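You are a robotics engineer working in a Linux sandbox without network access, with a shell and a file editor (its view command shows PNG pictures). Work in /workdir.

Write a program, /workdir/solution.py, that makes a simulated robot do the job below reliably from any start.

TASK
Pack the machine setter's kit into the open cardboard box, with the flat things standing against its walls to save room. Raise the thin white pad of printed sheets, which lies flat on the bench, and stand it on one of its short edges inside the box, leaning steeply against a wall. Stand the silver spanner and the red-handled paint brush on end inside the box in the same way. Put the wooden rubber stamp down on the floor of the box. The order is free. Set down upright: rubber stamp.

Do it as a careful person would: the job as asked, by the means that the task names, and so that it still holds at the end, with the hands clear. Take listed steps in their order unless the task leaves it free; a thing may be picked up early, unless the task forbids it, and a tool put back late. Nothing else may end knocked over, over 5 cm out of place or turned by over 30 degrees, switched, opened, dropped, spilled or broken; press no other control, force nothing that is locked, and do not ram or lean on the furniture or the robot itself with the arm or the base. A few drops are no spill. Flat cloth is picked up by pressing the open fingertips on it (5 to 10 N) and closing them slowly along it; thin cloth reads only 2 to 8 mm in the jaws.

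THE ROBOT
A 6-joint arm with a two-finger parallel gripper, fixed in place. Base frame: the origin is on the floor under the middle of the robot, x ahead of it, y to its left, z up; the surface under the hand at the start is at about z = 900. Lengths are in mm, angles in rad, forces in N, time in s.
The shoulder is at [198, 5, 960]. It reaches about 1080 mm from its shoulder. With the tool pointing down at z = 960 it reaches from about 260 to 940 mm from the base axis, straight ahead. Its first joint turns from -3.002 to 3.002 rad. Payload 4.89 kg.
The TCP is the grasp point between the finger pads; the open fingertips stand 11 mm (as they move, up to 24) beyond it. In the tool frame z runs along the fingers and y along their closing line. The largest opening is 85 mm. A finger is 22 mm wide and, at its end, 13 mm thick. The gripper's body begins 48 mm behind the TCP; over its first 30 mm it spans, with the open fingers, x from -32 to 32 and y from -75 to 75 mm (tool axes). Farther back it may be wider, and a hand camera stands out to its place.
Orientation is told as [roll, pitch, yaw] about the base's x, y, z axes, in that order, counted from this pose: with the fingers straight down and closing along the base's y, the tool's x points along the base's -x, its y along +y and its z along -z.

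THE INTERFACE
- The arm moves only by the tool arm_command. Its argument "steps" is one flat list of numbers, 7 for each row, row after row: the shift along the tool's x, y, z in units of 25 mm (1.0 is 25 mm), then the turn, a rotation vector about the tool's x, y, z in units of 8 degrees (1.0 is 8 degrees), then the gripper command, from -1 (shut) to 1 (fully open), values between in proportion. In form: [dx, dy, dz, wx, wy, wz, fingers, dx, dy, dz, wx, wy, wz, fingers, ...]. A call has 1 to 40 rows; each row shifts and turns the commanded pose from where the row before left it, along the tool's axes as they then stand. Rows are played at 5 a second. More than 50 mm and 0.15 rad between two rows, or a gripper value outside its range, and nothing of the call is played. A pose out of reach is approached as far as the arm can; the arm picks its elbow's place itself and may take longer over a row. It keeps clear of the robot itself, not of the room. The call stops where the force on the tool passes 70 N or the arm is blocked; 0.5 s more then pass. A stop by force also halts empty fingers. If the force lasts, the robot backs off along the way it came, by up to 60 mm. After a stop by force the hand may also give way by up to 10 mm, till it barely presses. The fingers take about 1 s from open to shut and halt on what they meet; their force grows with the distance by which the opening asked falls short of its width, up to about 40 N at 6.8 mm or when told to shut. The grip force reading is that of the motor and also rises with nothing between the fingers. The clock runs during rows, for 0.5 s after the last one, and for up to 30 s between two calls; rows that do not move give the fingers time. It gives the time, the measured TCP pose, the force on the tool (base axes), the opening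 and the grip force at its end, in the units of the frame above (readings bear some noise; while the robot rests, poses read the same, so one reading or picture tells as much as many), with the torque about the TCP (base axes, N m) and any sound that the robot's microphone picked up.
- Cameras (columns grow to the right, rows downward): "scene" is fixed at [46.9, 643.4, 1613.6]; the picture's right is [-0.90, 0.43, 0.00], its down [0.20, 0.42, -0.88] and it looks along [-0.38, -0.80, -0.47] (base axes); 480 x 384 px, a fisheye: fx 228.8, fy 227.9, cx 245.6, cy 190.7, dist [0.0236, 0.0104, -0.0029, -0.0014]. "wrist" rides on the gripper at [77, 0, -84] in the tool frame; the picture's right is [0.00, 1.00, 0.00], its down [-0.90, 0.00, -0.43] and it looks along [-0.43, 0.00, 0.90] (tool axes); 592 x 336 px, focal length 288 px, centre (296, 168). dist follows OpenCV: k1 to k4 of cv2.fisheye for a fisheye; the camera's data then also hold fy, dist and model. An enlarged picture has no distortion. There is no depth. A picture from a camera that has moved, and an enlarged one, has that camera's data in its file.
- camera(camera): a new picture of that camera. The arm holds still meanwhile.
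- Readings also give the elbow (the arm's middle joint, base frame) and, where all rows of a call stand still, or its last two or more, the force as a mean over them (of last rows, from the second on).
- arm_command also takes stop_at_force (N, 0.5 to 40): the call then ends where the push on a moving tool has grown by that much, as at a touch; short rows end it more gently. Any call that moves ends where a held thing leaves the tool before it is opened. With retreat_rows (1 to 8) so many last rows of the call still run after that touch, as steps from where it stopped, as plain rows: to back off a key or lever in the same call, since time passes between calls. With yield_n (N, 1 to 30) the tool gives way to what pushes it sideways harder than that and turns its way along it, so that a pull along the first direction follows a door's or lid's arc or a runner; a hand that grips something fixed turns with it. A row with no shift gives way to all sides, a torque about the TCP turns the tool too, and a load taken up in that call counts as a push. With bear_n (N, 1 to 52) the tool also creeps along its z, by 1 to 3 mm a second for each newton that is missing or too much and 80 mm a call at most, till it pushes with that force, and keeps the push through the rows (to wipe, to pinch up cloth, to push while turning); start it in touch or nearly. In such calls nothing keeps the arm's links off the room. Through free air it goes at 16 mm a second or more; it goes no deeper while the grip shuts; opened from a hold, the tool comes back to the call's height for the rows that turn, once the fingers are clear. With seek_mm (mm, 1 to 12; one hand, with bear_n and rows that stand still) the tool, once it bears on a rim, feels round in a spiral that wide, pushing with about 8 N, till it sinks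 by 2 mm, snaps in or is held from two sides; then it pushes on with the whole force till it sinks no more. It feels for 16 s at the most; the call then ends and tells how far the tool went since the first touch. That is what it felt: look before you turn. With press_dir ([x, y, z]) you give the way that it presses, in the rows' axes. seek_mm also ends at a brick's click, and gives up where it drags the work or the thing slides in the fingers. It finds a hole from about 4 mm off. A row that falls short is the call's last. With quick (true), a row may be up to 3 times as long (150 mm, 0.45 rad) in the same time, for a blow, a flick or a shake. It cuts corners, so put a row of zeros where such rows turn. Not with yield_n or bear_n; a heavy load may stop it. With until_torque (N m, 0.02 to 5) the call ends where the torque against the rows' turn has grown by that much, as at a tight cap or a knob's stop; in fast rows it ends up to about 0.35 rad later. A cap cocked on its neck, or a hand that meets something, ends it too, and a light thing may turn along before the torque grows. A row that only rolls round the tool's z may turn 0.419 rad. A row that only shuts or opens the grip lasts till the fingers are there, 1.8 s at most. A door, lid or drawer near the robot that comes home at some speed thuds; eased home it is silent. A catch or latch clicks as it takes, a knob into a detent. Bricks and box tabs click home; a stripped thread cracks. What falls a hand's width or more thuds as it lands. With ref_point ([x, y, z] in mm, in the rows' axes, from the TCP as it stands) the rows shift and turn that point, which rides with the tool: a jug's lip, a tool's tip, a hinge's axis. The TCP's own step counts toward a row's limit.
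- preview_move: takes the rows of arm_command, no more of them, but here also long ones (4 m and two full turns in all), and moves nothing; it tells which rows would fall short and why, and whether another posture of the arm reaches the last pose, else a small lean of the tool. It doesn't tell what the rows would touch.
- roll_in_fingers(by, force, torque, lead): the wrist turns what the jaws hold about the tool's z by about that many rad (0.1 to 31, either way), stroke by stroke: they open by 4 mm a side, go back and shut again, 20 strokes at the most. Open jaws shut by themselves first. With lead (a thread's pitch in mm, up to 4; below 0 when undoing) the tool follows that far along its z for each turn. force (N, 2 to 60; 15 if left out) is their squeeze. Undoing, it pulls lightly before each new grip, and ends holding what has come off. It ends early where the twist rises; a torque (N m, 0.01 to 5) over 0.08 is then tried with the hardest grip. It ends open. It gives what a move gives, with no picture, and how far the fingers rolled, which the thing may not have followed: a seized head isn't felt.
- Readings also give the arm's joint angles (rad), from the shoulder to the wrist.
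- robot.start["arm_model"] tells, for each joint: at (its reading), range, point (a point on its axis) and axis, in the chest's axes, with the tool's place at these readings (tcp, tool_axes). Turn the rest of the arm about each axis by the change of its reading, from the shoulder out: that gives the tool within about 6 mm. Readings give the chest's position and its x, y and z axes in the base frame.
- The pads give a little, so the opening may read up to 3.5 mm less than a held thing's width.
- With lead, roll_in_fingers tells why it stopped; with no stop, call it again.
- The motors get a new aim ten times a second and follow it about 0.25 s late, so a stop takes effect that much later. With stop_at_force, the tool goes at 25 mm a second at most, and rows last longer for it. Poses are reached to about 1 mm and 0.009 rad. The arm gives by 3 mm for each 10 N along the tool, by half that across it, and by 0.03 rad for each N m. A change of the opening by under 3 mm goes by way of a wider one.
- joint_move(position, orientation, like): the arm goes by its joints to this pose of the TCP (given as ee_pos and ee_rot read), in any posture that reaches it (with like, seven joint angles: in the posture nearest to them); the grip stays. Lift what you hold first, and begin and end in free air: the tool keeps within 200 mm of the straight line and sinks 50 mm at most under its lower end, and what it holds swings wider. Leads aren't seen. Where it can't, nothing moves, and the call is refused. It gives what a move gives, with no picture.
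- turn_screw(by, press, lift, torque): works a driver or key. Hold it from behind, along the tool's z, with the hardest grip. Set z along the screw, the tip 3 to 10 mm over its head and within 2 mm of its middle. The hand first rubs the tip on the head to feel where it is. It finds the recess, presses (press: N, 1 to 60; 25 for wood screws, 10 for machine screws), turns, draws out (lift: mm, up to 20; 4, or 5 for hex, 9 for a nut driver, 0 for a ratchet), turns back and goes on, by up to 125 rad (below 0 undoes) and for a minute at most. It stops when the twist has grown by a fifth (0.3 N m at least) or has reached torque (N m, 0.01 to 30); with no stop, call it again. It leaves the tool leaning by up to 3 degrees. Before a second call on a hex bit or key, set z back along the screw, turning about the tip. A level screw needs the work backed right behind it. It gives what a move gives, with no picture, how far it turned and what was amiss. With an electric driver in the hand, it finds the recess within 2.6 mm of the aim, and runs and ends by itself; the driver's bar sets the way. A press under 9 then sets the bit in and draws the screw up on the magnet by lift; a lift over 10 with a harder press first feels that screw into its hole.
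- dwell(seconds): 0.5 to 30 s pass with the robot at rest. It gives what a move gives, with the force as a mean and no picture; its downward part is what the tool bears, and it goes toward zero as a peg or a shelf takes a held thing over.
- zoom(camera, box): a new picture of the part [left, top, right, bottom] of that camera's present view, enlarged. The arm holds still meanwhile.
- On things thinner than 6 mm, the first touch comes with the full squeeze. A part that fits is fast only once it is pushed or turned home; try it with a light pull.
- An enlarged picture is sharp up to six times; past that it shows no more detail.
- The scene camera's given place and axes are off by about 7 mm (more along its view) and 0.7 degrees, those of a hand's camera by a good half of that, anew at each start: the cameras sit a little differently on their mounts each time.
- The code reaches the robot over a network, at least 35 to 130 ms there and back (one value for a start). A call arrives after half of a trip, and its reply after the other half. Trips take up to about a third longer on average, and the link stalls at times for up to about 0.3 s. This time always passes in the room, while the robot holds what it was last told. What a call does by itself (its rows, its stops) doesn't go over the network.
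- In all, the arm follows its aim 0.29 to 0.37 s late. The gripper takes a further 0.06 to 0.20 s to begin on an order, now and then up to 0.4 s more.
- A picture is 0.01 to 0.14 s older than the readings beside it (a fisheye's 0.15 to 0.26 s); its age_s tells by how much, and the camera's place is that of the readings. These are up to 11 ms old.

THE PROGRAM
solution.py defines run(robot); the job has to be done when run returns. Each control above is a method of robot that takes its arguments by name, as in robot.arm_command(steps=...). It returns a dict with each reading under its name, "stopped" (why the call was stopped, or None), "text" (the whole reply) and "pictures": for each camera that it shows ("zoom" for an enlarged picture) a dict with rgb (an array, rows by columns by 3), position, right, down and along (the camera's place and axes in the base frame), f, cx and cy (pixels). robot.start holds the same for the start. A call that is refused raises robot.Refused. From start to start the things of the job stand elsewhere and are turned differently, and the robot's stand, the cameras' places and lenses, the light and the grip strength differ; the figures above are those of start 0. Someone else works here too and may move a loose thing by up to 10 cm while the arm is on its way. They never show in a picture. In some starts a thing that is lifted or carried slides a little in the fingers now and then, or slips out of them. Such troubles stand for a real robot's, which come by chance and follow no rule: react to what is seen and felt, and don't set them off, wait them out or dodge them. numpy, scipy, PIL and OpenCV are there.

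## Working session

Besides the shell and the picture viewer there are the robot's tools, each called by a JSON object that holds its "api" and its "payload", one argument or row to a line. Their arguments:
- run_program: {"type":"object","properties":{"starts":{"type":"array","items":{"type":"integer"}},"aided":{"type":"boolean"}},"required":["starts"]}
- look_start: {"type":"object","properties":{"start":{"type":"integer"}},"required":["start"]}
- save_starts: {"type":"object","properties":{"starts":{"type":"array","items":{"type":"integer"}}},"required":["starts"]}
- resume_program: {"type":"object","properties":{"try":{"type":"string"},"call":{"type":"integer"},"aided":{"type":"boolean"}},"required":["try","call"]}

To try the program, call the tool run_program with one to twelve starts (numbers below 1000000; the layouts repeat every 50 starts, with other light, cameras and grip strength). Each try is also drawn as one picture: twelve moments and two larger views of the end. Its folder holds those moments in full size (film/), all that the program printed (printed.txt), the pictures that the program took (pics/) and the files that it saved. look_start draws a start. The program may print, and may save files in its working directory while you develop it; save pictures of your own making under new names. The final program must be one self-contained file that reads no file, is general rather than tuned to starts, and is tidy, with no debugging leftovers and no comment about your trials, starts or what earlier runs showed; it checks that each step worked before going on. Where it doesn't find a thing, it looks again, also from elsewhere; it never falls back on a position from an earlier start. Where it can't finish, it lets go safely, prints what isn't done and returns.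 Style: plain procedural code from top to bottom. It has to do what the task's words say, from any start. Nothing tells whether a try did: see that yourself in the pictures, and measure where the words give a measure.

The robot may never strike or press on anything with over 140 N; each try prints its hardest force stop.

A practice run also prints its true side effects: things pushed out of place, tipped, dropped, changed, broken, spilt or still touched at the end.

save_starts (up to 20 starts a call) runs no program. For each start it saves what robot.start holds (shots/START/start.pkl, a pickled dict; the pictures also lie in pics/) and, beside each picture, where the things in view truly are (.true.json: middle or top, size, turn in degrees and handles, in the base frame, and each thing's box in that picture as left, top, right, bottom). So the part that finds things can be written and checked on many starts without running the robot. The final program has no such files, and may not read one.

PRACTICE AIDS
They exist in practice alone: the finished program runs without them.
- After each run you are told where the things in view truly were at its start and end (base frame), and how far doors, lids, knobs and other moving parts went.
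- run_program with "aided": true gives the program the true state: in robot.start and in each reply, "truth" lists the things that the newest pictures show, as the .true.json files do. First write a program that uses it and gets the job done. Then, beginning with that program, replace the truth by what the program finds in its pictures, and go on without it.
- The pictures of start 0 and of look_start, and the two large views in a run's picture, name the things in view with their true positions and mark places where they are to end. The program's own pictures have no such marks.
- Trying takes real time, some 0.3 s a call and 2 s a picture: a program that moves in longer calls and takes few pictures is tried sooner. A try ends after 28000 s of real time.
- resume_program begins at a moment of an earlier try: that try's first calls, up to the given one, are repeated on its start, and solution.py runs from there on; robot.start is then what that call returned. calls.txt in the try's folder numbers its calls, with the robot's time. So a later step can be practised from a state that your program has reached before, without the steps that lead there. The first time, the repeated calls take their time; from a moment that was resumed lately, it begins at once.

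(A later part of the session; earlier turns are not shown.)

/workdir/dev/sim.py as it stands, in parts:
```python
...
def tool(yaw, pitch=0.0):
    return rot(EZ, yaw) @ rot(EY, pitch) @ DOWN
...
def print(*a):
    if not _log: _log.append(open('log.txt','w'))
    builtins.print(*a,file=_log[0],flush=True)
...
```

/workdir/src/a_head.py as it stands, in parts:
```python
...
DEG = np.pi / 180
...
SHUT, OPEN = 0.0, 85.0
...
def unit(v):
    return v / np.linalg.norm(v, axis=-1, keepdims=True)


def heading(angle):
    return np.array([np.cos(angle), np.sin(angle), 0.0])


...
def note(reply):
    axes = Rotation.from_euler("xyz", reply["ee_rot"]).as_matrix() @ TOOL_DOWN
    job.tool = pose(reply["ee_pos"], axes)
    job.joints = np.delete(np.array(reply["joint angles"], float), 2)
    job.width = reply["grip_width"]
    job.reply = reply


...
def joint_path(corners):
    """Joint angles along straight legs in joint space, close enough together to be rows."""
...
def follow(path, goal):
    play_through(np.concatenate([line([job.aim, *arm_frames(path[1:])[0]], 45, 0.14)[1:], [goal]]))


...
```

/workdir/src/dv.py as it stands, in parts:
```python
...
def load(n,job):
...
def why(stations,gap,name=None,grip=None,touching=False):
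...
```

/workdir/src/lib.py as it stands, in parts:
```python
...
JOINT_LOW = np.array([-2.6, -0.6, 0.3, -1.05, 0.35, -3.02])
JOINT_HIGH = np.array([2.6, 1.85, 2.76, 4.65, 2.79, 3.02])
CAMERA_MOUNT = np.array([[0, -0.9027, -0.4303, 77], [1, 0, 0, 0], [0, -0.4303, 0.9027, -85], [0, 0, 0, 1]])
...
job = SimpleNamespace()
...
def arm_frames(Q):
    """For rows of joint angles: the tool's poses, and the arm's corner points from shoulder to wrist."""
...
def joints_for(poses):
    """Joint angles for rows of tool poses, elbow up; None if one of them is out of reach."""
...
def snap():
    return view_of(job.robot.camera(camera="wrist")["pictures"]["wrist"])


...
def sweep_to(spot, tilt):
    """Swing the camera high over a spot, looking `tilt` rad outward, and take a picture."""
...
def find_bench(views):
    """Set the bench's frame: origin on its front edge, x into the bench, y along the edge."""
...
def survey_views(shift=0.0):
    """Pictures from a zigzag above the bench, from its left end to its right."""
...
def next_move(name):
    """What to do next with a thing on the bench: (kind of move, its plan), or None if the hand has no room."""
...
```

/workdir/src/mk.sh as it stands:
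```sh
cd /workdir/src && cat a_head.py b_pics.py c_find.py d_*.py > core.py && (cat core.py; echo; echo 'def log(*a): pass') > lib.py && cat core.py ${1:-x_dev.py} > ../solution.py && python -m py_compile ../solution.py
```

```bash
cd /workdir/runs && sed -n '33,46p' 015_start7/calls.txt | cut -c1-300; ls 015_start7; for s in 8 11; do echo == $s; grep -v -e " live " -e "changed by as much" -e "^\[" -e " touch " 015_start$s/log.txt | sed -n '7,200p' | cut -c1-170 | grep -v -e "spot box" -e "held pic"; done
```

```text
33 74.2 s arm_command
34 74.3 s camera
35 80.3 s arm_command
36 80.4 s camera
37 84.1 s arm_command
38 88.6 s arm_command
39 91.8 s arm_command
40 93.1 s arm_command
41 93.2 s camera
42 95.5 s arm_command
43 95.6 s camera
44 99.4 s arm_command
45 104.2 s arm_command
46 107.3 s arm_command
calls.txt
dump.pkl
film
film.png
log.txt
pics
printed.txt
solution.py
state105.pkl
state112.pkl
state119.pkl
state129.pkl
state136.pkl
state149.pkl
state157.pkl
state170.pkl
state178.pkl
state187.pkl
state198.pkl
state34.pkl
state41.pkl
state48.pkl
state55.pkl
state62.pkl
state69.pkl
state76.pkl
state83.pkl
state91.pkl
state98.pkl
== 8
  75.6 move stamp take call34
  80.5 spot stamp 0.88 [391.5 -564.9 939.0 y106.1] err [-2.6  1.5] -5.9 pic17
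  88.1 shut 30.90 34.00
  91.3 lifted pic19 w=30.9 inhand [ 3.5  0.3 22. ] model [ 0.6  1.4 21.9] tilt 0 z [969.0, 1047.0]
  96.2 over pic20 w=30.9 inhand [ 3.1  0.2 21.7] model [ 0.6  1.4 21.9] tilt 0 z [1132.0, 1210.0] call44
 101.2 floor True 0.00 pic21 w=30.9 inhand [ 3.1 -0.1 21.9] model [ 0.6  1.4 21.9] tilt 0 z [906.0, 984.0]
 111.6 move brush take call51
 122.4 spot brush 0.86 [416.8 385.1 908.5 y10.9] err [-2.1  0.5] -1.1 pic23
 131.8 shut 30.60 28.10
 135.1 lifted pic25 w=30.6 inhand [43.1  0.6 71.2] model [41.7  1.  68.7] tilt 0 z [969.0, 986.0]
 142.5 over pic26 w=30.6 inhand [42.6  0.8 71.2] model [41.7  1.  68.7] tilt 76 z [1129.0, 1347.0] call65
 148.1 floor True 1.68 pic27 w=30.6 inhand [42.8  0.5 70.9] model [41.7  1.  68.7] tilt 76 z [905.0, 1123.0]
 158.1 MOVED brush [ 623.  -79. 1014.] -163.00 -> [ 626.  -77. 1013.] -162.00 tilt 75 pic 28
 158.1 move spanner shift call73
 166.5 spot spanner 0.70 [417.0 663.7 904.5 y179.8] err [-3.   0.4] -2.2 pic29
 176.1 shut 13.60 12.60
 179.3 lifted pic31 w=13.6 inhand [ 4.1 -0.8 20.7] model [ 0.9 -1.1 20.4] tilt 1 z [968.0, 979.0]
 191.6 move spanner take call90
 193.6 MOVED spanner [413. 664. 974.] -179.00 -> [476. 586. 904.] -179.00 tilt 1 pic 32
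 193.6 spot spanner 0.72 [476.4 587.2 904.5 y179.6] err [-0.4 -1.2] -1.4 pic32
 202.5 shut 12.50 12.60
 205.7 lifted pic34 w=12.5 inhand [34.5 -1.6 50.4] model [34.6  0.2 49.6] tilt 1 z [967.0, 979.0]
 213.0 over pic35 w=12.5 inhand [34.4 -1.1 49.5] model [34.6  0.2 49.6] tilt 77 z [1131.0, 1302.0] call103
 218.8 floor True 0.05 pic36 w=12.5 inhand [34.5 -1.4 50.4] model [34.6  0.2 49.6] tilt 77 z [905.0, 1077.0]
 228.7 setback pad the hand has no room to take the pad pic38 w=85.2
 228.7 setback pad the hand has no room to take the pad pic39 w=85.2
 228.7 setback pad the hand has no room to take the pad pic40 w=85.2
 228.7 cpu 97.19
== 11
  71.8 move stamp take call34
  79.9 spot stamp 0.87 [162.3 -752.2 939.0 y-12.6] err [-1.1 -1.1] 1.4 pic17
  87.6 shut 31.30 34.00
  90.9 lifted pic19 w=31.3 inhand [ 1.  -0.5 21.7] model [-0.3  0.2 22. ] tilt 1 z [970.0, 1048.0]
  95.2 over pic20 w=31.3 inhand [ 1.1 -1.  21.6] model [-0.3  0.2 22. ] tilt 1 z [1131.0, 1209.0] call44
 100.6 floor True -0.20 pic21 w=31.3 inhand [ 0.8 -0.1 21.8] model [-0.3  0.2 22. ] tilt 1 z [906.0, 984.0]
 109.6 move brush take call51
 115.9 spot brush 0.87 [843.2 -95.0 908.5 y-55.8] err [-1.8  2.7] -0.8 pic23
 125.4 shut 30.90 27.55
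 128.7 lifted pic25 w=30.9 inhand [50.1  1.7 65.1] model [48.1 -0.1 63.4] tilt 0 z [970.0, 987.0]
 137.6 over pic26 w=30.9 inhand [49.3  2.  65.7] model [48.1 -0.1 63.4] tilt 76 z [1127.0, 1345.0] call64
 142.8 floor True 1.92 pic27 w=30.9 inhand [49.5  1.6 65.8] model [48.1 -0.1 63.4] tilt 76 z [905.0, 1124.0]
 152.8 MOVED brush [ 430. -593. 1014.] 45.00 -> [ 429. -596. 1013.] 49.00 tilt 75 pic 28
 152.8 move spanner take call72
 166.3 spot spanner 0.67 [864.3 45.2 904.5 y-33.1] err [2.7 1.9] -1.1 pic29
 175.6 shut 12.60 12.60
 178.9 lifted pic31 w=12.6 inhand [25.3 -0.7 51. ] model [27.7  0.7 52.2] tilt 1 z [968.0, 979.0]
 185.3 over pic32 w=12.6 inhand [25.2 -0.5 51.2] model [27.7  0.7 52.2] tilt 77 z [1133.0, 1304.0] call86
 191.4 floor True -2.44 pic33 w=12.6 inhand [25.3 -0.9 51.5] model [27.7  0.7 52.2] tilt 77 z [905.0, 1077.0]
 200.8 move pad slide call94
 205.8 spot pad 0.94 [564.2 -211.9 903.0 y-98.0] err [-1.2  1. ] -1.0 pic35
 218.2 call102 STOP stopped in row 3: the held thing left the tool; the commanded pose is now the measured one [] rows 3 p [535.2, -109.5, 921.6]
 218.2 MOVED pad [ 563. -213.  903.] -97.00 -> [ 536. -112.  903.] -45.00 tilt 0 pic 36
 218.2 setback pad the arm was stopped: stopped in row 3: the held thing left the tool; the commanded pose is now the measured one pic36 w=72.2
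 218.2 move pad pinch call103
 230.8 MOVED pad [ 536. -112.  903.] -45.00 -> [ 527. -119.  903.] -49.00 tilt 0 pic 37
 230.8 prepinch pic37 w=44.6
 240.7 shut 6.20 6
 242.7 lifted pic39 w=6.2 inhand [-13.8   0.3  75.3] model [ 0.   0.  73.5] tilt 28 z [938.0, 1015.0]
 250.1 over pic40 w=6.2 inhand [-13.5  -0.   75.4] model [ 0.   0.  73.5] tilt 70 z [1126.0, 1273.0] call115
 254.6 floor True 5.10 pic41 w=6.2 inhand [-13.7  -0.1  76.2] model [ 0.   0.  73.5] tilt 70 z [906.0, 1053.0]
 267.1 MOVED pad [ 504. -546.  979.] -51.00 -> [ 538. -582.  978.] 137.00 tilt 105 pic 42
 267.1 MOVED box [ 491. -516. 1000.] 49.00 -> [ 495. -519. 1000.] 49.00 tilt 0 pic 42
 267.1 MOVED spanner [ 557. -437.  991.] -133.00 -> [ 562. -441.  991.] -134.00 tilt 76 pic 42
 267.1 MOVED brush [ 429. -596. 1013.] 49.00 -> [ 433. -600. 1013.] 48.00 tilt 75 pic 42
 267.1 MOVED stamp [ 488. -517.  945.] -132.00 -> [ 492. -520.  945.] -133.00 tilt 0 pic 42
 267.1 cpu 40.60
```

```bash
cd /workdir/src && cat > t9.py <<'E'
from dv import *
import lib as L
from lib import *
d=pickle.load(open('/workdir/runs/015_start7/dump.pkl','rb'))
job.__dict__.update(d['job'])
for n in (17,18,19,43,44):
    v=d['views'][n]; Q=joints_for(v.tool[None]); print(n,v.tool[:3,3].round(1),v.tool[:3,2].round(2),Q.round(2), arm_frames(Q)[1][0].round())
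print(job.box.round(2), job.bench.round(2))
E
python t9.py
```

```text
Traceback (most recent call last):
  File "/workdir/src/t9.py", line 7, in <module>
    v=d['views'][n]; Q=joints_for(v.tool[None]); print(n,v.tool[:3,3].round(1),v.tool[:3,2].round(2),Q.round(2), arm_frames(Q)[1][0].round())
                                                                                                     ^^^^^^^
AttributeError: 'NoneType' object has no attribute 'round'
```

```bash
cd /workdir/src && cat > t9.py <<'E'
from dv import *
import lib as L
from lib import *
d=pickle.load(open('/workdir/runs/015_start7/dump.pkl','rb'))
job.__dict__.update(d['job'])
L.JOINT_LOW[:]=-9; L.JOINT_HIGH[:]=9
for n in (17,18,19,40,41,43,44):
    v=d['views'][n]; Q=joints_for(v.tool[None]); print(n,v.tool[:3,3].round(1),v.tool[:3,2].round(2),Q.round(2))
print(job.box.round(2), job.bench.round(2))
for c in (34,41,119):
    s=pickle.load(open(f'/workdir/runs/015_start7/state{c}.pkl','rb')); job.__dict__.update(s)
    print(c,'aim',job.aim[:3,3].round(1),job.aim[:3,2].round(2),'tool',job.tool[:3,3].round(1),job.tool[:3,2].round(2),job.joints)
    k,g=next_move('stamp'); T=job.things['stamp']@g; print(T[:3,3].round(1),T[:3,2].round(2),joints_for(T[None]).round(2), why([T],62,'stamp',np.linalg.inv(g),True))
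E
python t9.py
```

```text
17 [ 123.7 -872.1 1045.6] [ 0.   -0.08 -1.  ] [[-1.65  1.05  0.24  1.37  1.56  0.81]]
18 [ 121.6 -871.5 1044.9] [-0.   -0.08 -1.  ] [[-1.66  1.03  0.28  1.39  1.57  1.02]]
19 [ 134.4 -881.  1048.7] [-0.   -0.09 -1.  ] [[-1.64  1.15  0.04  1.28  1.57  1.02]]
40 [ 238.1 -907.9 1077.9] [ 0.03 -0.28 -0.96] [[-1.53  1.14  0.06  1.48  1.55  0.89]]
41 [ 238.9 -920.4 1032.3] [ 0.03 -0.28 -0.96] [[-1.53  1.12  0.21  1.61  1.55  0.89]]
43 [  59.  -809.2 1029.4] [ 0.01 -0.   -1.  ] [[-1.74  0.8   0.73  1.53  1.56  0.93]]
44 [  58.6 -810.6  960.2] [ 0.01 -0.   -1.  ] [[-1.74  0.82  0.88  1.7   1.56  0.91]]
[[ 6.9000e-01  7.2000e-01  0.0000e+00  3.7749e+02]
 [-7.2000e-01  6.9000e-01  0.0000e+00 -5.1769e+02]
 [ 0.0000e+00  0.0000e+00  1.0000e+00  9.0000e+02]
 [ 0.0000e+00  0.0000e+00  0.0000e+00  1.0000e+00]] [[ 7.1000e-01  7.1000e-01  0.0000e+00  2.6655e+02]
 [-7.1000e-01  7.1000e-01  0.0000e+00 -2.6681e+02]
 [ 0.0000e+00  0.0000e+00  1.0000e+00  9.0000e+02]
 [ 0.0000e+00  0.0000e+00  0.0000e+00  1.0000e+00]]
34 aim [ 331.9 -544.1 1326.6] [ 0.2   0.2  -0.96] tool [ 374.1 -562.9 1318.2] [ 0.18  0.14 -0.97] [-1.351  0.62   0.236  0.754  1.361  0.901]
[  59.1 -809.3  960. ] [ 0.  0. -1.] [[-1.74  0.81  0.88  1.7   1.57  0.81]] other 10 row 0/1 [ 8. -8. 50. 10.] at [ 231. -521.   10.] total 10
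41 aim [  58.6 -810.3 1030. ] [ 0.  0. -1.] tool [ 121.6 -871.5 1044.9] [-0.   -0.08 -1.  ] [-1.655  1.035  0.276  1.391  1.567  1.018]
[  58.9 -810.3  960. ] [ 0.  0. -1.] [[-1.74  0.82  0.88  1.7   1.57  1.07]] other 8 row 0/1 [-23.  -8.  50.  10.] at [ 220. -548.   10.] total 8
119 aim [  57.7 -759.3 1295.6] [-0.   -0.28 -0.96] tool [  56.9 -758.7 1295.3] [ 0.01 -0.29 -0.96] [-1.773  0.579  0.506  1.374  1.508  2.946]
[  59.7 -809.1  960. ] [ 0.  0. -1.] [[-1.74  0.81  0.88  1.7   1.57  0.93]] other 10 row 0/1 [-8. -8. 50. 10.] at [ 227. -535.   10.] total 10
```

View /workdir/runs/015_start7/film.png

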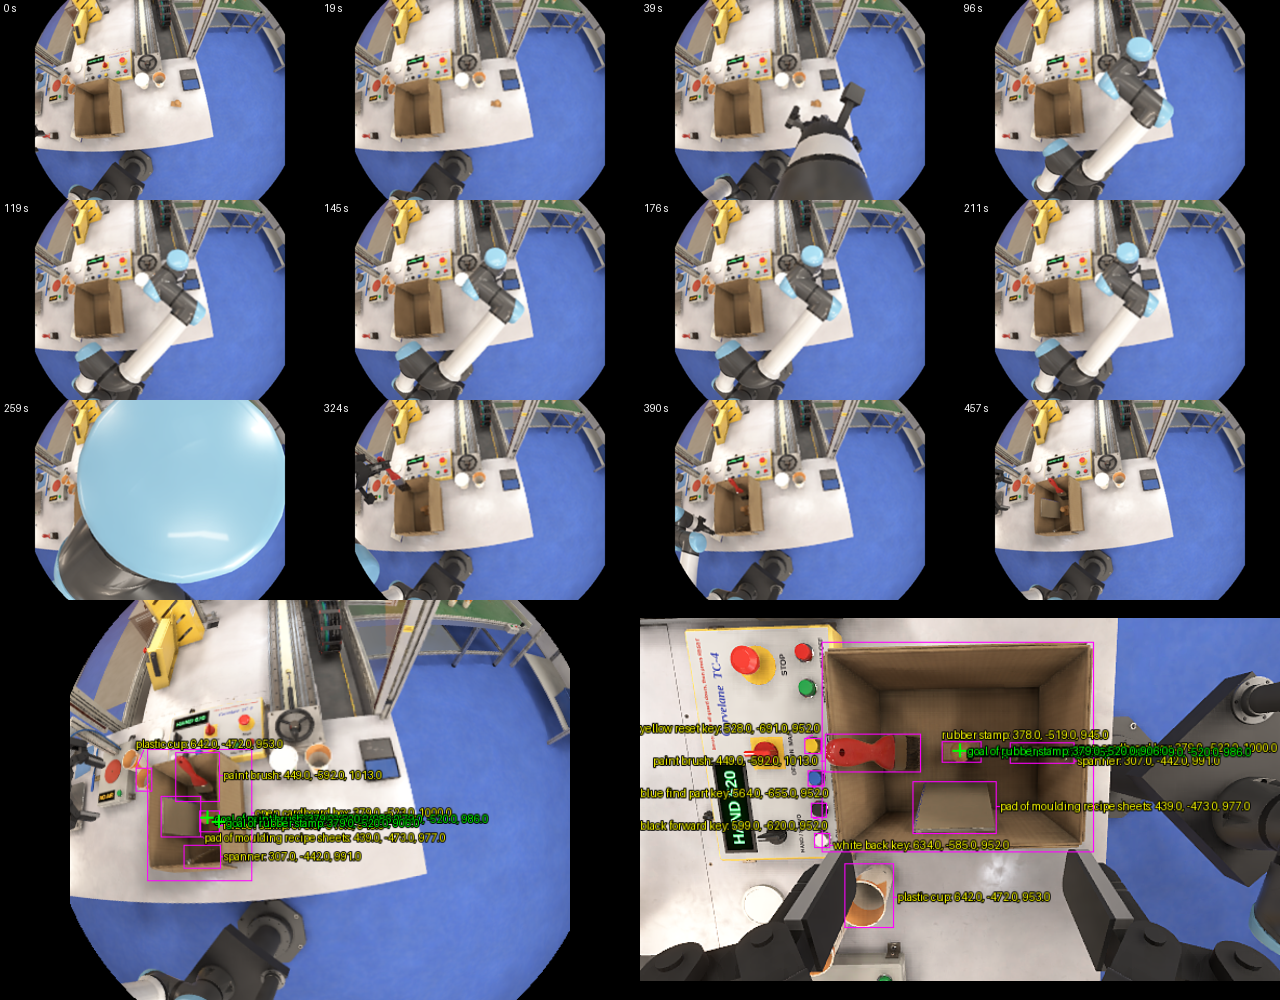

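```bash
cd /workdir && cp solution.py sol_015.py && sed -n '28,34p' runs/015_start7/calls.txt && cat > solution.py <<'E'
def run(robot):
    print(robot.start['text'][:1500])
E
```

```text
28 34.7 s camera
29 36.9 s arm_command
30 37.0 s camera
31 39.0 s arm_command
32 39.3 s camera
33 74.2 s arm_command
34 74.3 s camera
```

{"api": "resume_program", "payload": {
  "try": "015_start7",
  "call": 33,
  "aided": true
}}

```text
start 7: the program ran to its end; ended at 74 s after 0 calls; force stops 0; side effects: none; picture: runs/016_start7/film.png
truly, at the start (base frame, mm): pad of moulding recipe sheets middle [480.0, -272.0, 903.0], turned 112.0 degrees; open cardboard box middle [369.0, -515.0, 1000.0], turned -45.0 degrees; spanner middle [950.0, 134.0, 904.0], turned 51.0 degrees; paint brush middle [680.0, -16.0, 908.0], turned -135.0 degrees; rubber stamp middle [61.0, -810.0, 939.0], turned 29.0 degrees; carton top [370.0, -511.0, 906.0], turned -45.0 degrees
truly, at the end (base frame, mm): pad of moulding recipe sheets middle [480.0, -272.0, 903.0], turned 112.0 degrees; open cardboard box middle [369.0, -515.0, 1000.0], turned -45.0 degrees; spanner middle [950.0, 134.0, 904.0], turned 51.0 degrees; paint brush middle [680.0, -16.0, 908.0], turned -135.0 degrees; rubber stamp middle [61.0, -810.0, 939.0], turned 29.0 degrees; carton top [370.0, -511.0, 906.0], turned -45.0 degrees; cup lid middle [289.0, -791.0, 1004.0], turned -130.0 degrees; yellow reset key middle [528.0, -691.0, 952.0], slid to -0.0 (shut 0.0, open 3.0); green belt on key middle [468.0, -751.0, 952.0], slid to -0.0 (shut 0.0, open 3.0); blue find part key middle [564.0, -655.0, 952.0], slid to -0.0 (shut 0.0, open 3.0); red belt off key middle [433.0, -786.0, 952.0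], slid to -0.0 (shut 0.0, open 3.0); black forward key middle [599.0, -620.0, 952.0], slid to -0.0 (shut 0.0, open 3.0); plastic cup middle [289.0, -791.0, 953.0], turned -130.0 degrees; white back key middle [634.0, -585.0, 952.0], slid to -0.0 (shut 0.0, open 3.0)
truly, parts that move: tester ram slides from 0 (shut) to 58 (open) mm: 0 at the start, 0 to 0 on the way, 0 at the end; kitchen scale tare button slides from 0 (shut) to 2 (open) mm: -0 at the start, -0 to -0 on the way, -0 at the end; green test key slides from 0 (shut) to 3 (open) mm: -0 at the start, -0 to -0 on the way, -0 at the end; feed handwheel turns from 0 (shut) to 360 (open) degrees: -0 at the start, -0 to -0 on the way, -0 at the end; yellow reset key slides from 0 (shut) to 3 (open) mm: -0 at the start, -0 to -0 on the way, -0 at the end; blue find part key slides from 0 (shut) to 3 (open) mm: -0 at the start, -0 to -0 on the way, -0 at the end; black forward key slides from 0 (shut) to 3 (open) mm: -0 at the start, -0 to -0 on the way, -0 at the end; white back key slides from 0 (shut) to 3 (open) mm: -0 at the start, -0 to -0 on the way, -0 at the end
t: 73.7
ee_pos: [374.1, -563.2, 1318.6]
ee_rot: [0.049, 0.227, -2.255]
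ft_force: [0.4, -0.5, -0.1]
moment: [-0.02, 0.03, -0.01]
grip_width: 0.0
gripper_force: 29.4
joint angles: [-1.351, 0.632, 0.0, 0.209, 0.738, 1.363, 0.897]
elbow: [120.3, -242.7, 1302.1]
joints allow a turn about the tool's z of: [2.094, -3.84]
chest position: [-0.0, -0.0, 959.9]
chest axes: [[1.0, 0.0, 0.0], [0.0, 1.0, 0.0], [0.0, 0.0, 1.0]]
```

```bash
cd /workdir/src && cat > t9.py <<'E'
from dv import *
import lib as L
from lib import *
L.JOINT_LOW[:]=-9; L.JOINT_HIGH[:]=9
for r in ('015_start7','015_start6'):
  d=pickle.load(open(f'/workdir/runs/{r}/dump.pkl','rb'))
  job.__dict__.update(d['job'])
  for n in range(0,21):
    v=d['views'][n]; Q=joints_for(v.tool[None]); print(n,v.tool[:3,3].round(1),(v.tool@CAMERA_MOUNT)[2,3].round(1),None if Q is None else Q.round(2))
E
python t9.py
```

```text
0 [ 576.1   -7.  1323.8] 1429.5 [[-0.37 -0.1   1.3   1.48  1.37  2.59]]
1 [ 707.1   95.1 1324.1] 1429.2 [[-0.13  0.26  0.91  1.44  1.4   2.68]]
2 [ 825.5  -25.  1317.8] 1429.6 [[-0.27  0.44  0.77  1.68  1.36  2.72]]
3 [ 668.1  -10.6 1325.3] 1430.5 [[-0.31  0.13  1.06  1.46  1.39  2.65]]
4 [ 702.1 -147.  1318.4] 1430.2 [[-0.52  0.14  1.16  1.76  1.34  2.68]]
5 [ 541.3 -127.9 1325. ] 1430.1 [[-0.63 -0.13  1.32  1.44  1.37  2.58]]
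6 [ 576.1 -268.8 1318.5] 1430.3 [[-0.82 -0.05  1.36  1.76  1.32  2.64]]
7 [ 418.9 -240.9 1324.7] 1429.8 [[-1.04 -0.29  1.43  1.39  1.35  2.5 ]]
8 [ 452.7 -389.3 1317.9] 1429.7 [[-1.15 -0.12  1.42  1.74  1.31  2.61]]
9 [ 300.9 -354.4 1324.6] 1429.8 [[-1.43 -0.3   1.44  1.38  1.35  2.49]]
10 [ 329.8 -510.5 1318.1] 1429.9 [[-1.43 -0.06  1.37  1.76  1.31  2.63]]
11 [ 199.4 -478.8 1324.4] 1430.5 [[-1.67 -0.15  1.34  1.47  1.36  2.57]]
12 [ 224.6 -639.6 1321. ] 1433.2 [[-1.61  0.13  1.17  1.79  1.34  2.68]]
13 [  87.6 -606.  1325.2] 1431.1 [[-1.83  0.12  1.08  1.48  1.38  2.65]]
14 [ 105.2 -768.3 1321.8] 1434.1 [[-1.76  0.44  0.77  1.7   1.36  2.73]]
15 [  14.3 -695.3 1327.4] 1435.9 [[-1.9   0.32  0.85  1.54  1.38  2.7 ]]
16 [ 374.1 -562.9 1318.2] 1418.2 [[-1.35  0.62  0.23  0.75  1.36  0.9 ]]
17 [ 123.7 -872.1 1045.6] 1126.7 [[-1.65  1.05  0.24  1.37  1.56  0.81]]
18 [ 121.6 -871.5 1044.9] 1126.6 [[-1.66  1.03  0.28  1.39  1.57  1.02]]
19 [ 134.4 -881.  1048.7] 1129.7 [[-1.64  1.15  0.04  1.28  1.57  1.02]]
20 [ 133.9 -882.1 1049.3] 1130.5 [[-1.64  1.14  0.05  1.3   1.56  1.04]]
0 [ 575.8   -6.6 1323.9] 1429.9 [[-0.38 -0.11  1.31  1.48  1.36  2.59]]
1 [ 707.6   94.4 1324.4] 1429.5 [[-0.13  0.26  0.9   1.44  1.4   2.68]]
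2 [ 825.8  -26.9 1317.5] 1429.3 [[-0.28  0.44  0.77  1.68  1.36  2.72]]
3 [ 663.   -12.7 1324.1] 1429.3 [[-0.32  0.12  1.07  1.47  1.39  2.65]]
4 [ 696.3 -148.  1317.8] 1429.7 [[-0.52  0.12  1.19  1.77  1.34  2.68]]
5 [ 534.  -127.4 1324.2] 1429.4 [[-0.65 -0.15  1.34  1.44  1.36  2.57]]
6 [ 568.6 -269.3 1318. ] 1429.9 [[-0.83 -0.07  1.38  1.76  1.31  2.63]]
7 [ 411.2 -240.4 1325.5] 1430.7 [[-1.06 -0.3   1.44  1.38  1.35  2.49]]
8 [ 444.8 -387.7 1318.6] 1430.4 [[-1.16 -0.14  1.44  1.74  1.31  2.61]]
9 [ 294.4 -352.1 1325.3] 1430.4 [[-1.44 -0.31  1.44  1.37  1.35  2.49]]
10 [ 321.6 -508.3 1317.6] 1429.4 [[-1.44 -0.08  1.39  1.76  1.32  2.62]]
11 [ 254.3 -497.6 1319.6] 1429.0 [[-1.56 -0.12  1.38  1.62  1.33  2.59]]
12 [ 293.1 -656.8 1330.1] 1443.9 [[-1.51  0.19  1.13  1.89  1.32  2.7 ]]
13 [ 154.4 -636.1 1330.7] 1440.1 [[-1.72  0.16  1.06  1.6   1.34  2.69]]
14 [ 187.  -795.9 1339.9] 1453.8 [[-1.65  0.52  0.66  1.75  1.33  2.76]]
15 [  52.8 -701.6 1333.6] 1442.9 [[-1.85  0.33  0.84  1.54  1.34  2.72]]
16 [ 352.1 -438.2 1320.3] 1420.3 [[-1.36  0.14  0.95  1.02  1.33  0.9 ]]
17 [ 149.  -834.6 1054. ] 1136.8 [[-1.64  0.83  0.64  1.57  1.53  0.94]]
18 [ 146.2 -836.  1053.4] 1137.4 [[-1.64  0.83  0.64  1.57  1.53  1.08]]
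19 [ 219.  -866.5 1076.5] 1157.4 [[-1.56  0.99  0.31  1.45  1.52  1.02]]
20 [  40.2 -772.  1029.8] 1115.0 [[-1.77  0.69  0.93  1.61  1.57 -0.37]]
```

```bash
cd /workdir/src && cat > x_drift.py <<'E'

def log(*a): pass
class Spy:
    def __init__(s,r): s.r=r; s.start=r.start; s.Refused=r.Refused; s.n=0
    def __getattr__(s,k):
        def f(**kw):
            s.n+=1; r=getattr(s.r,k)(**kw)
            if k=='arm_command':
                e=np.array(r['ee_pos'])-job.aim[:3,3]
                print(s.n,r['t'],len(kw['steps'])//7,e.round(1),r['stopped'],r['joint angles'])
                if np.linalg.norm(e)>3 and not getattr(job,'told',0): job.told=1; print(r['text'][:700]); print(np.array(kw['steps']).reshape(-1,7).round(2))
            return r
        return f
def run(robot):
    job.__dict__.update(robot=Spy(robot), camera_fix=np.eye(4), calibrated=False, cast=0, held=None, things={}, packed=[], gap=OPEN)
    note(robot.start); job.aim=job.tool; job.gap=SHUT
    views=[sweep_to(620*heading(0),-6*DEG)]; find_bench(views); survey_views(0)
E
sh mk.sh x_drift.py
```

```text
(no output)
```

{"api": "run_program", "payload": {
  "starts": [6],
  "aided": true
}}

```text
start 6: the program ran to its end; ended at 38 s after 32 calls; force stops 0; side effects: none; picture: runs/017_start6/film.png
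truly, at the start (base frame, mm): pad of moulding recipe sheets middle [555.0, -111.0, 903.0], turned 90.0 degrees; open cardboard box middle [320.0, -383.0, 1000.0], turned 132.0 degrees; spanner middle [985.0, 280.0, 904.0], turned 107.0 degrees; paint brush middle [731.0, 84.0, 908.0], turned 163.0 degrees; rubber stamp middle [25.0, -760.0, 939.0], turned 23.0 degrees
truly, at the end (base frame, mm): pad of moulding recipe sheets middle [555.0, -111.0, 903.0], turned 90.0 degrees; open cardboard box middle [320.0, -383.0, 1000.0], turned 132.0 degrees; spanner middle [985.0, 280.0, 904.0], turned 107.0 degrees; paint brush middle [731.0, 84.0, 908.0], turned 163.0 degrees; rubber stamp middle [25.0, -760.0, 939.0], turned 23.0 degrees; cup lid middle [354.0, -715.0, 1004.0], turned -130.0 degrees
truly, parts that move: tester ram slides from 0 (shut) to 58 (open) mm: 0 at the start, 0 to 0 on the way, 0 at the end; kitchen scale tare button slides from 0 (shut) to 2 (open) mm: -0 at the start, -0 to -0 on the way, -0 at the end; green test key slides from 0 (shut) to 3 (open) mm: -0 at the start, -0 to -0 on the way, -0 at the end; blue air valve turns from 0 (shut) to 90 (open) degrees: 0 at the start, 0 to 0 on the way, 0 at the end; feed handwheel turns from 0 (shut) to 360 (open) degrees: -0 at the start, -0 to -0 on the way, -0 at the end; red belt off key slides from 0 (shut) to 3 (open) mm: -0 at the start, -0 to -0 on the way, -0 at the end
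1 5.9 26 [-0.1  0.5 -0.3] None [-0.374, -0.103, 0.0, 1.304, 1.477, 1.368, 2.587]
3 8.1 7 [ 0.6  0.  -0.4] None [-0.127, 0.262, 0.0, 0.899, 1.438, 1.4, 2.681]
5 10.2 7 [ 0.3 -0.1 -0.5] None [-0.279, 0.435, 0.0, 0.778, 1.686, 1.356, 2.723]
7 12.3 7 [-0.9 -0.  -0.1] None [-0.318, 0.119, 0.0, 1.073, 1.468, 1.391, 2.651]
9 14.2 6 [-0.1  0.3 -0.6] None [-0.524, 0.126, 0.0, 1.182, 1.766, 1.337, 2.681]
11 16.3 7 [-1.2  0.5 -0.2] None [-0.644, -0.152, 0.0, 1.333, 1.438, 1.367, 2.562]
13 18.2 6 [-0.4 -0.2  0. ] None [-0.833, -0.068, 0.0, 1.377, 1.758, 1.311, 2.625]
15 20.3 7 [-0.5 -0.8  0.1] None [-1.056, -0.305, 0.0, 1.443, 1.381, 1.349, 2.489]
17 22.2 6 [0.3 0.3 0. ] None [-1.162, -0.14, 0.0, 1.436, 1.737, 1.3, 2.604]
19 24.3 7 [0.6 0.5 0.3] None [-1.445, -0.314, 0.0, 1.447, 1.377, 1.346, 2.485]
21 26.4 7 [ 0.5  0.2 -0.2] None [-1.447, -0.077, 0.0, 1.382, 1.749, 1.309, 2.623]
23 27.7 6 [ 78.  -28.3  -5.3] None [-1.56, -0.115, 0.0, 1.37, 1.614, 1.33, 2.592]
t: 27.7
ee_pos: [256.5, -498.1, 1319.6]
ee_rot: [-0.007, 0.431, 2.173]
ft_force: [0.7, -0.3, -0.1]
moment: [0.0, 0.0, 0.0]
grip_width: 0.2
gripper_force: 21.5
joint angles: [-1.56, -0.115, 0.0, 1.37, 1.614, 1.33, 2.592]
elbow: [67.6, 51.5, 1384.5]
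out of reach, approached as far as the arm can: row 3 (row 3: the arm would meet the robot's body; short by 26.0 mm and 0.052 rad)
joints allow a turn about the tool's z of: [0.349, -5.585]
chest position: [0.0, 0.1, 959.9]
chest axes: [[1.0, 0.0, 0.0], [0.0, 1.0, 0.0], [0.0, 0.0, 1.0]]
[[-0.75  0.85 -0.48 -0.08 -0.29  0.31 -1.  ]
 [-0.78  0.82 -0.45 -0.1  -0.27  0.32 -1.  ]
 [-0.8   0.77 -0.43 -0.09 -0.26  0.32 -1.  ]
 [-0.82  0.71 -0.41 -0.07 -0.26  0.32 -1.  ]
 [-0.84  0.66 -0.39 -0.05 -0.26  0.32 -1.  ]
 [ 0.   -0.   -0.    0.    0.   -0.   -1.  ]]
25 29.8 7 [ 97.6 -25.4  12.7] None [-1.511, 0.187, 0.0, 1.134, 1.89, 1.309, 2.702]
27 32.7 11 [ 95.  -43.2   4.9] None [-1.717, 0.161, 0.0, 1.063, 1.597, 1.344, 2.686]
29 35.0 8 [115.4 -40.6  21.5] None [-1.651, 0.522, 0.0, 0.644, 1.737, 1.321, 2.761]
31 38.2 13 [103.4 -56.5   7.8] None [-1.852, 0.326, 0.0, 0.843, 1.541, 1.333, 2.724]
```

```bash
cd /workdir && ls shots | wc -l && python - <<'E'
import pickle,numpy as np,os
for s in sorted(map(int,os.listdir('shots'))):
    d=pickle.load(open(f'shots/{s}/start.pkl','rb')); p=d['pictures']['scene']
    print(s,np.round(p['position']),np.round(p['along'],2),end=' | ' if s%2==0 else '\n')
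E
```

```text
50
0 [  47.  643. 1614.] [-0.38 -0.8  -0.47] | 1 [ 404.  499. 1611.] [ 0.55 -0.1  -0.83]
2 [  55.  649. 1451.] [ 0.66 -0.1  -0.75] | 3 [ 405.  496. 1452.] [ 0.57 -0.48 -0.67]
4 [  57. -498. 1455.] [ 0.91  0.27 -0.31] | 5 [ 223.  647. 1450.] [ 0.36 -0.35 -0.87]
6 [ 222.  492. 1617.] [ 0.22 -0.97 -0.08] | 7 [  51. -652. 1610.] [ 0.14 -0.19 -0.97]
8 [  52. -496. 1451.] [ 0.19  0.54 -0.82] | 9 [ 397. -494. 1452.] [-0.33  0.69 -0.64]
10 [  53. -499. 1610.] [ 0.35  0.15 -0.92] | 11 [  53. -502. 1450.] [ 0.33 -0.22 -0.92]
12 [  53.  643. 1454.] [ 0.42 -0.83 -0.38] | 13 [  57.  648. 1453.] [ 0.82 -0.2  -0.54]
14 [ 406.  495. 1456.] [ 0.8  -0.56 -0.21] | 15 [ 398.  643. 1614.] [-0.26 -0.86 -0.44]
16 [  57. -496. 1614.] [ 0.83  0.41 -0.38] | 17 [ 405.  496. 1612.] [ 0.56 -0.47 -0.68]
18 [ 403. -498. 1450.] [ 0.32  0.19 -0.93] | 19 [ 218.  494. 1613.] [-0.29 -0.8  -0.53]
20 [ 225. -502. 1612.] [ 0.66 -0.29 -0.69] | 21 [ 222. -645. 1611.] [ 0.26  0.6  -0.75]
22 [ 225. -500. 1611.] [ 0.56 -0.04 -0.83] | 23 [ 218.  649. 1610.] [-0.21 -0.17 -0.96]
24 [ 224.  493. 1457.] [ 0.46 -0.88 -0.08] | 25 [  56.  648. 1612.] [ 0.69 -0.26 -0.68]
26 [  49. -647. 1610.] [-0.09  0.34 -0.94] | 27 [  53. -500. 1610.] [ 0.33 -0.06 -0.94]
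28 [ 222. -645. 1611.] [ 0.22  0.59 -0.78] | 29 [  55.  498. 1452.] [ 0.63 -0.27 -0.72]
30 [ 403.  649. 1610.] [ 0.41 -0.14 -0.9 ] | 31 [  53. -643. 1615.] [ 0.36  0.89 -0.28]
32 [  58. -650. 1456.] [ 0.99 -0.03 -0.16] | 33 [  54. -493. 1615.] [ 0.49  0.81 -0.32]
34 [  51. -492. 1616.] [ 0.11  0.97 -0.21] | 35 [  53. -494. 1453.] [ 0.38  0.74 -0.56]
36 [  52. -501. 1610.] [ 0.22 -0.17 -0.96] | 37 [  54. -648. 1611.] [ 0.48  0.27 -0.83]
38 [ 223. -499. 1450.] [ 0.41  0.14 -0.9 ] | 39 [  55. -649. 1611.] [ 0.58  0.08 -0.81]
40 [ 221.  495. 1451.] [ 0.1  -0.6  -0.79] | 41 [  53. -648. 1610.] [ 0.36  0.29 -0.89]
42 [  57. -503. 1455.] [ 0.84 -0.42 -0.35] | 43 [ 396.  644. 1614.] [-0.55 -0.7  -0.45]
44 [  51. -652. 1610.] [ 0.1  -0.2  -0.97] | 45 [  58. -650. 1616.] [ 0.98 -0.01 -0.22]
46 [ 226.  499. 1452.] [ 0.72 -0.15 -0.68] | 47 [ 398.  644. 1612.] [-0.24 -0.7  -0.67]
48 [ 221.  492. 1616.] [ 0.12 -0.97 -0.22] | 49 [ 396. -646. 1612.] [-0.53  0.5  -0.68]
```

```bash
cd /workdir/src && cat > x_prev.py <<'E'

def log(*a): pass
def run(robot):
    note(robot.start); job.aim=job.tool; job.robot=robot
    def rows(poses):
        steps=[]; aim=job.aim
        for T in poses:
            change = np.linalg.inv(aim) @ T
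            spin = Rotation.from_matrix(change[:3, :3]).as_rotvec()
            steps += [*(change[:3, 3] / 25), *(spin / (8 * DEG)), -1]; aim=T
        return [float(v) for v in steps]
    print(job.joints)
    q0=job.joints
    for dq in ([-0.3,0,0,0,0,0],[-0.3,0.1,0,0,0,0],[-0.3,-0.1,0,0,0,0],[-0.3,-0.25,0,-0.25,0,0],[-0.3,0.3,-0.3,0,0,0],[-0.3,0,0,-0.4,0,0],[-0.22,-0.07,-0.04,-0.28,0.05,-0.05],[-0.3,0,0,0,0,-1],[-0.9,0,0,0,0,0]):
        Q=q0+np.linspace(0,1,21)[1:,None]*dq
        r=robot.preview_move(steps=rows(arm_frames(Q)[0]))
        print(dq,r['text'][:420])
E
sh mk.sh x_prev.py
```

```text
(no output)
```

{"api": "resume_program", "payload": {
  "try": "017_start6",
  "call": 21
}}

```text
start 6: the program ran to its end; ended at 27 s after 9 calls; force stops 0; side effects: none; picture: runs/018_start6/film.png
truly, at the start (base frame, mm): pad of moulding recipe sheets middle [555.0, -111.0, 903.0], turned 90.0 degrees; open cardboard box middle [320.0, -383.0, 1000.0], turned 132.0 degrees; spanner middle [985.0, 280.0, 904.0], turned 107.0 degrees; paint brush middle [731.0, 84.0, 908.0], turned 163.0 degrees; rubber stamp middle [25.0, -760.0, 939.0], turned 23.0 degrees
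truly, at the end (base frame, mm): pad of moulding recipe sheets middle [555.0, -111.0, 903.0], turned 90.0 degrees; open cardboard box middle [320.0, -383.0, 1000.0], turned 132.0 degrees; spanner middle [985.0, 280.0, 904.0], turned 107.0 degrees; paint brush middle [731.0, 84.0, 908.0], turned 163.0 degrees; rubber stamp middle [25.0, -760.0, 939.0], turned 23.0 degrees; carton top [320.0, -386.0, 906.0], turned 132.0 degrees; cup lid middle [354.0, -715.0, 1004.0], turned -130.0 degrees; plastic cup middle [354.0, -715.0, 953.0], turned -130.0 degrees
truly, parts that move: tester ram slides from 0 (shut) to 58 (open) mm: 0 at the start, 0 to 0 on the way, 0 at the end; kitchen scale tare button slides from 0 (shut) to 2 (open) mm: -0 at the start, -0 to -0 on the way, -0 at the end; green test key slides from 0 (shut) to 3 (open) mm: -0 at the start, -0 to -0 on the way, -0 at the end; blue air valve turns from 0 (shut) to 90 (open) degrees: 0 at the start, 0 to 0 on the way, 0 at the end
[-1.445 -0.079  1.388  1.759  1.314  2.628]
[-0.3, 0, 0, 0, 0, 0] would fall short: row 12, 13, 14, 15, 16, 17, 18, 19, 20 (row 12: the arm would meet the robot's body; short by 8.0 mm and 0.017 rad; another posture of the arm reaches the last pose)
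[-0.3, 0.1, 0, 0, 0, 0] every row is in reach
[-0.3, -0.1, 0, 0, 0, 0] would fall short: row 9, 10, 11, 12, 13, 14, 15, 16, 17, 18, 19, 20 (row 9: the arm would meet the robot's body; short by 6.0 mm and 0.017 rad; another posture of the arm reaches the last pose)
[-0.3, -0.25, 0, -0.25, 0, 0] would fall short: row 7, 8, 9, 10, 11, 12, 13, 14, 15, 16, 17, 18, 19, 20 (row 7: the arm would meet the robot's body; short by 3.0 mm and 0.0 rad; no clear posture reaches the last pose from here; it does with the tool turned by [-0.489, -0.209, 0.0] rad about the base axes)
[-0.3, 0.3, -0.3, 0, 0, 0] every row is in reach
[-0.3, 0, 0, -0.4, 0, 0] would fall short: row 12, 13, 14, 15, 16, 17, 18, 19, 20 (row 12: the arm would meet the robot's body; short by 7.0 mm and 0.017 rad; another posture of the arm reaches the last pose)
[-0.22, -0.07, -0.04, -0.28, 0.05, -0.05] would fall short: row 11, 12, 13, 14, 15, 16, 17, 18, 19, 20 (row 11: the arm would meet the robot's body; short by 4.0 mm and 0.0 rad; another posture of the arm reaches the last pose)
[-0.3, 0, 0, 0, 0, -1] would fall short: row 12, 13, 14, 15, 16, 17, 18, 19, 20 (row 12: the arm would meet the robot's body; short by 6.0 mm and 0.035 rad; another posture of the arm reaches the last pose)
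[-0.9, 0, 0, 0, 0, 0] would fall short: row 4, 5, 6, 7, 8, 9, 10, 11, 12, 13, 14, 15, 16, 17, 18, 19, 20 (row 4: the arm would meet the robot's body; short by 7.0 mm and 0.017 rad; another posture of the arm reaches the last pose)
```

```bash
cd /workdir/src && cat > x_mast.py <<'E'

def log(*a): pass
def run(robot):
    import pickle
    job.__dict__.update(robot=robot, camera_fix=np.eye(4), calibrated=False, cast=0, held=None, things={}, packed=[], gap=SHUT)
    note(robot.start); job.aim=job.tool
    sweep_to(620*heading(0),-6*DEG)
    views=[]
    for q1 in (0.2,-0.5):
      for q in ([q1,0.45,0.55,-1.0,1.57,0.0],):
        Q=np.array([q1,0.5,1.0,0,0.7,0]); 
        best=None
        for q5,q4,q6 in product((0.5,0.8,2.3,2.6),np.arange(-1,1.1,0.25),np.arange(-3,3,0.3)):
            Q=np.array([q1,0.55,0.45,q4,q5,q6]); T=arm_frames(Q[None])[0][0]; C=T@CAMERA_MOUNT
            s=C[:3,2]@unit(np.array([0,0,1400])-C[:3,3])-0.1*C[2,1]+(-9 if T[2,3]<1250 else 0)
            if best is None or s>best[0]: best=(s,Q,T)
        print(best[:2])
        follow(joint_path([job.joints,best[1]]),best[2]); print(job.reply['text'][-400:]); job.aim=job.tool
        views.append(snap())
    pickle.dump((views,robot.start['pictures']['scene']),open('v.pkl','wb'))
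E
sh mk.sh x_mast.py
```

```text
(no output)
```

{"api": "run_program", "payload": {
  "starts": [6,11],
  "aided": true
}}

```text
start 6: the program ran to its end; ended at 15 s after 7 calls; force stops 0; side effects: none; picture: runs/019_start6/film.png
truly, at the start (base frame, mm): pad of moulding recipe sheets middle [555.0, -111.0, 903.0], turned 90.0 degrees; open cardboard box middle [320.0, -383.0, 1000.0], turned 132.0 degrees; spanner middle [985.0, 280.0, 904.0], turned 107.0 degrees; paint brush middle [731.0, 84.0, 908.0], turned 163.0 degrees; rubber stamp middle [25.0, -760.0, 939.0], turned 23.0 degrees
truly, at the end (base frame, mm): pad of moulding recipe sheets middle [555.0, -111.0, 903.0], turned 90.0 degrees; open cardboard box middle [320.0, -383.0, 1000.0], turned 132.0 degrees; spanner middle [985.0, 280.0, 904.0], turned 107.0 degrees; paint brush middle [731.0, 84.0, 908.0], turned 163.0 degrees; rubber stamp middle [25.0, -760.0, 939.0], turned 23.0 degrees
(np.float64(0.9681653181670794), array([ 0.2 ,  0.55,  0.45, -0.75,  2.3 , -0.6 ]))
 0.2
gripper_force: 21.2
joint angles: [0.056, 0.386, 0.0, 0.665, -0.19, 2.063, 0.201]
elbow: [219.5, 16.0, 1354.5]
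out of reach, approached as far as the arm can: row 1 (row 1: the arm would meet the robot's body; short by 9.0 mm and 0.122 rad)
joints allow a turn about the tool's z of: [0.0, -0.175]
chest position: [0.0, 0.1, 959.9]
chest axes: [[1.0, 0.0, 0.0], [0.0, 1.0, 0.0], [0.0, 0.0, 1.0]]
(np.float64(0.9999104511398438), array([-0.5 ,  0.55,  0.45, -0.75,  2.3 , -0.6 ]))
0.2
gripper_force: 21.3
joint angles: [0.056, 0.386, 0.0, 0.665, -0.19, 2.063, 0.201]
elbow: [219.5, 16.0, 1354.5]
out of reach, approached as far as the arm can: row 1 (row 1: the arm would meet the robot's body; short by 22.0 mm and 0.105 rad)
joints allow a turn about the tool's z of: [0.0, -0.175]
chest position: [0.0, 0.1, 959.9]
chest axes: [[1.0, 0.0, 0.0], [0.0, 1.0, 0.0], [0.0, 0.0, 1.0]]

start 11: the program ran to its end; ended at 16 s after 7 calls; force stops 0; side effects: none; picture: runs/019_start11/film.png
truly, at the start (base frame, mm): pad of moulding recipe sheets middle [563.0, -213.0, 903.0], turned -97.0 degrees; open cardboard box middle [491.0, -516.0, 1000.0], turned 49.0 degrees; spanner middle [861.0, 45.0, 904.0], turned -32.0 degrees; paint brush middle [842.0, -98.0, 908.0], turned -55.0 degrees; rubber stamp middle [161.0, -753.0, 939.0], turned 166.0 degrees; cup lid middle [398.0, -759.0, 1004.0], turned -130.0 degrees
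truly, at the end (base frame, mm): pad of moulding recipe sheets middle [563.0, -213.0, 903.0], turned -97.0 degrees; open cardboard box middle [491.0, -516.0, 1000.0], turned 49.0 degrees; spanner middle [861.0, 45.0, 904.0], turned -32.0 degrees; paint brush middle [842.0, -98.0, 908.0], turned -55.0 degrees; rubber stamp middle [161.0, -753.0, 939.0], turned 166.0 degrees
(np.float64(0.9681653181670794), array([ 0.2 ,  0.55,  0.45, -0.75,  2.3 , -0.6 ]))
0
gripper_force: 34.2
joint angles: [0.054, 0.386, 0.0, 0.667, -0.188, 2.063, 0.209]
elbow: [217.1, 18.2, 1354.8]
out of reach, approached as far as the arm can: row 1 (row 1: the arm would meet the robot's body; short by 9.0 mm and 0.122 rad)
joints allow a turn about the tool's z of: [0.0, -0.349]
chest position: [-0.0, -0.0, 959.9]
chest axes: [[1.0, 0.0, 0.0], [0.0, 1.0, 0.0], [0.0, 0.0, 1.0]]
(np.float64(0.9999104511398438), array([-0.5 ,  0.55,  0.45, -0.75,  2.3 , -0.6 ]))

gripper_force: 33.3
joint angles: [0.051, 0.386, 0.0, 0.668, -0.188, 2.065, 0.209]
elbow: [218.6, 19.7, 1356.0]
out of reach, approached as far as the arm can: row 1 (row 1: the arm would meet the robot's body; short by 21.0 mm and 0.087 rad)
joints allow a turn about the tool's z of: [0.0, -0.175]
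chest position: [-0.0, -0.0, 959.9]
chest axes: [[1.0, 0.0, 0.0], [0.0, 1.0, 0.0], [0.0, 0.0, 1.0]]
```

```bash
cd /workdir && python - <<'E'
import pickle,numpy as np,cv2
im=[pickle.load(open(f'shots/{s}/start.pkl','rb'))['pictures']['scene']['rgb'] for s in (6,34,9,43,31,15)]
cv2.imwrite('tmp_mast.png',np.vstack([np.hstack(im[:3]),np.hstack(im[3:])])[...,::-1])
E
```

```text
(no output)
```

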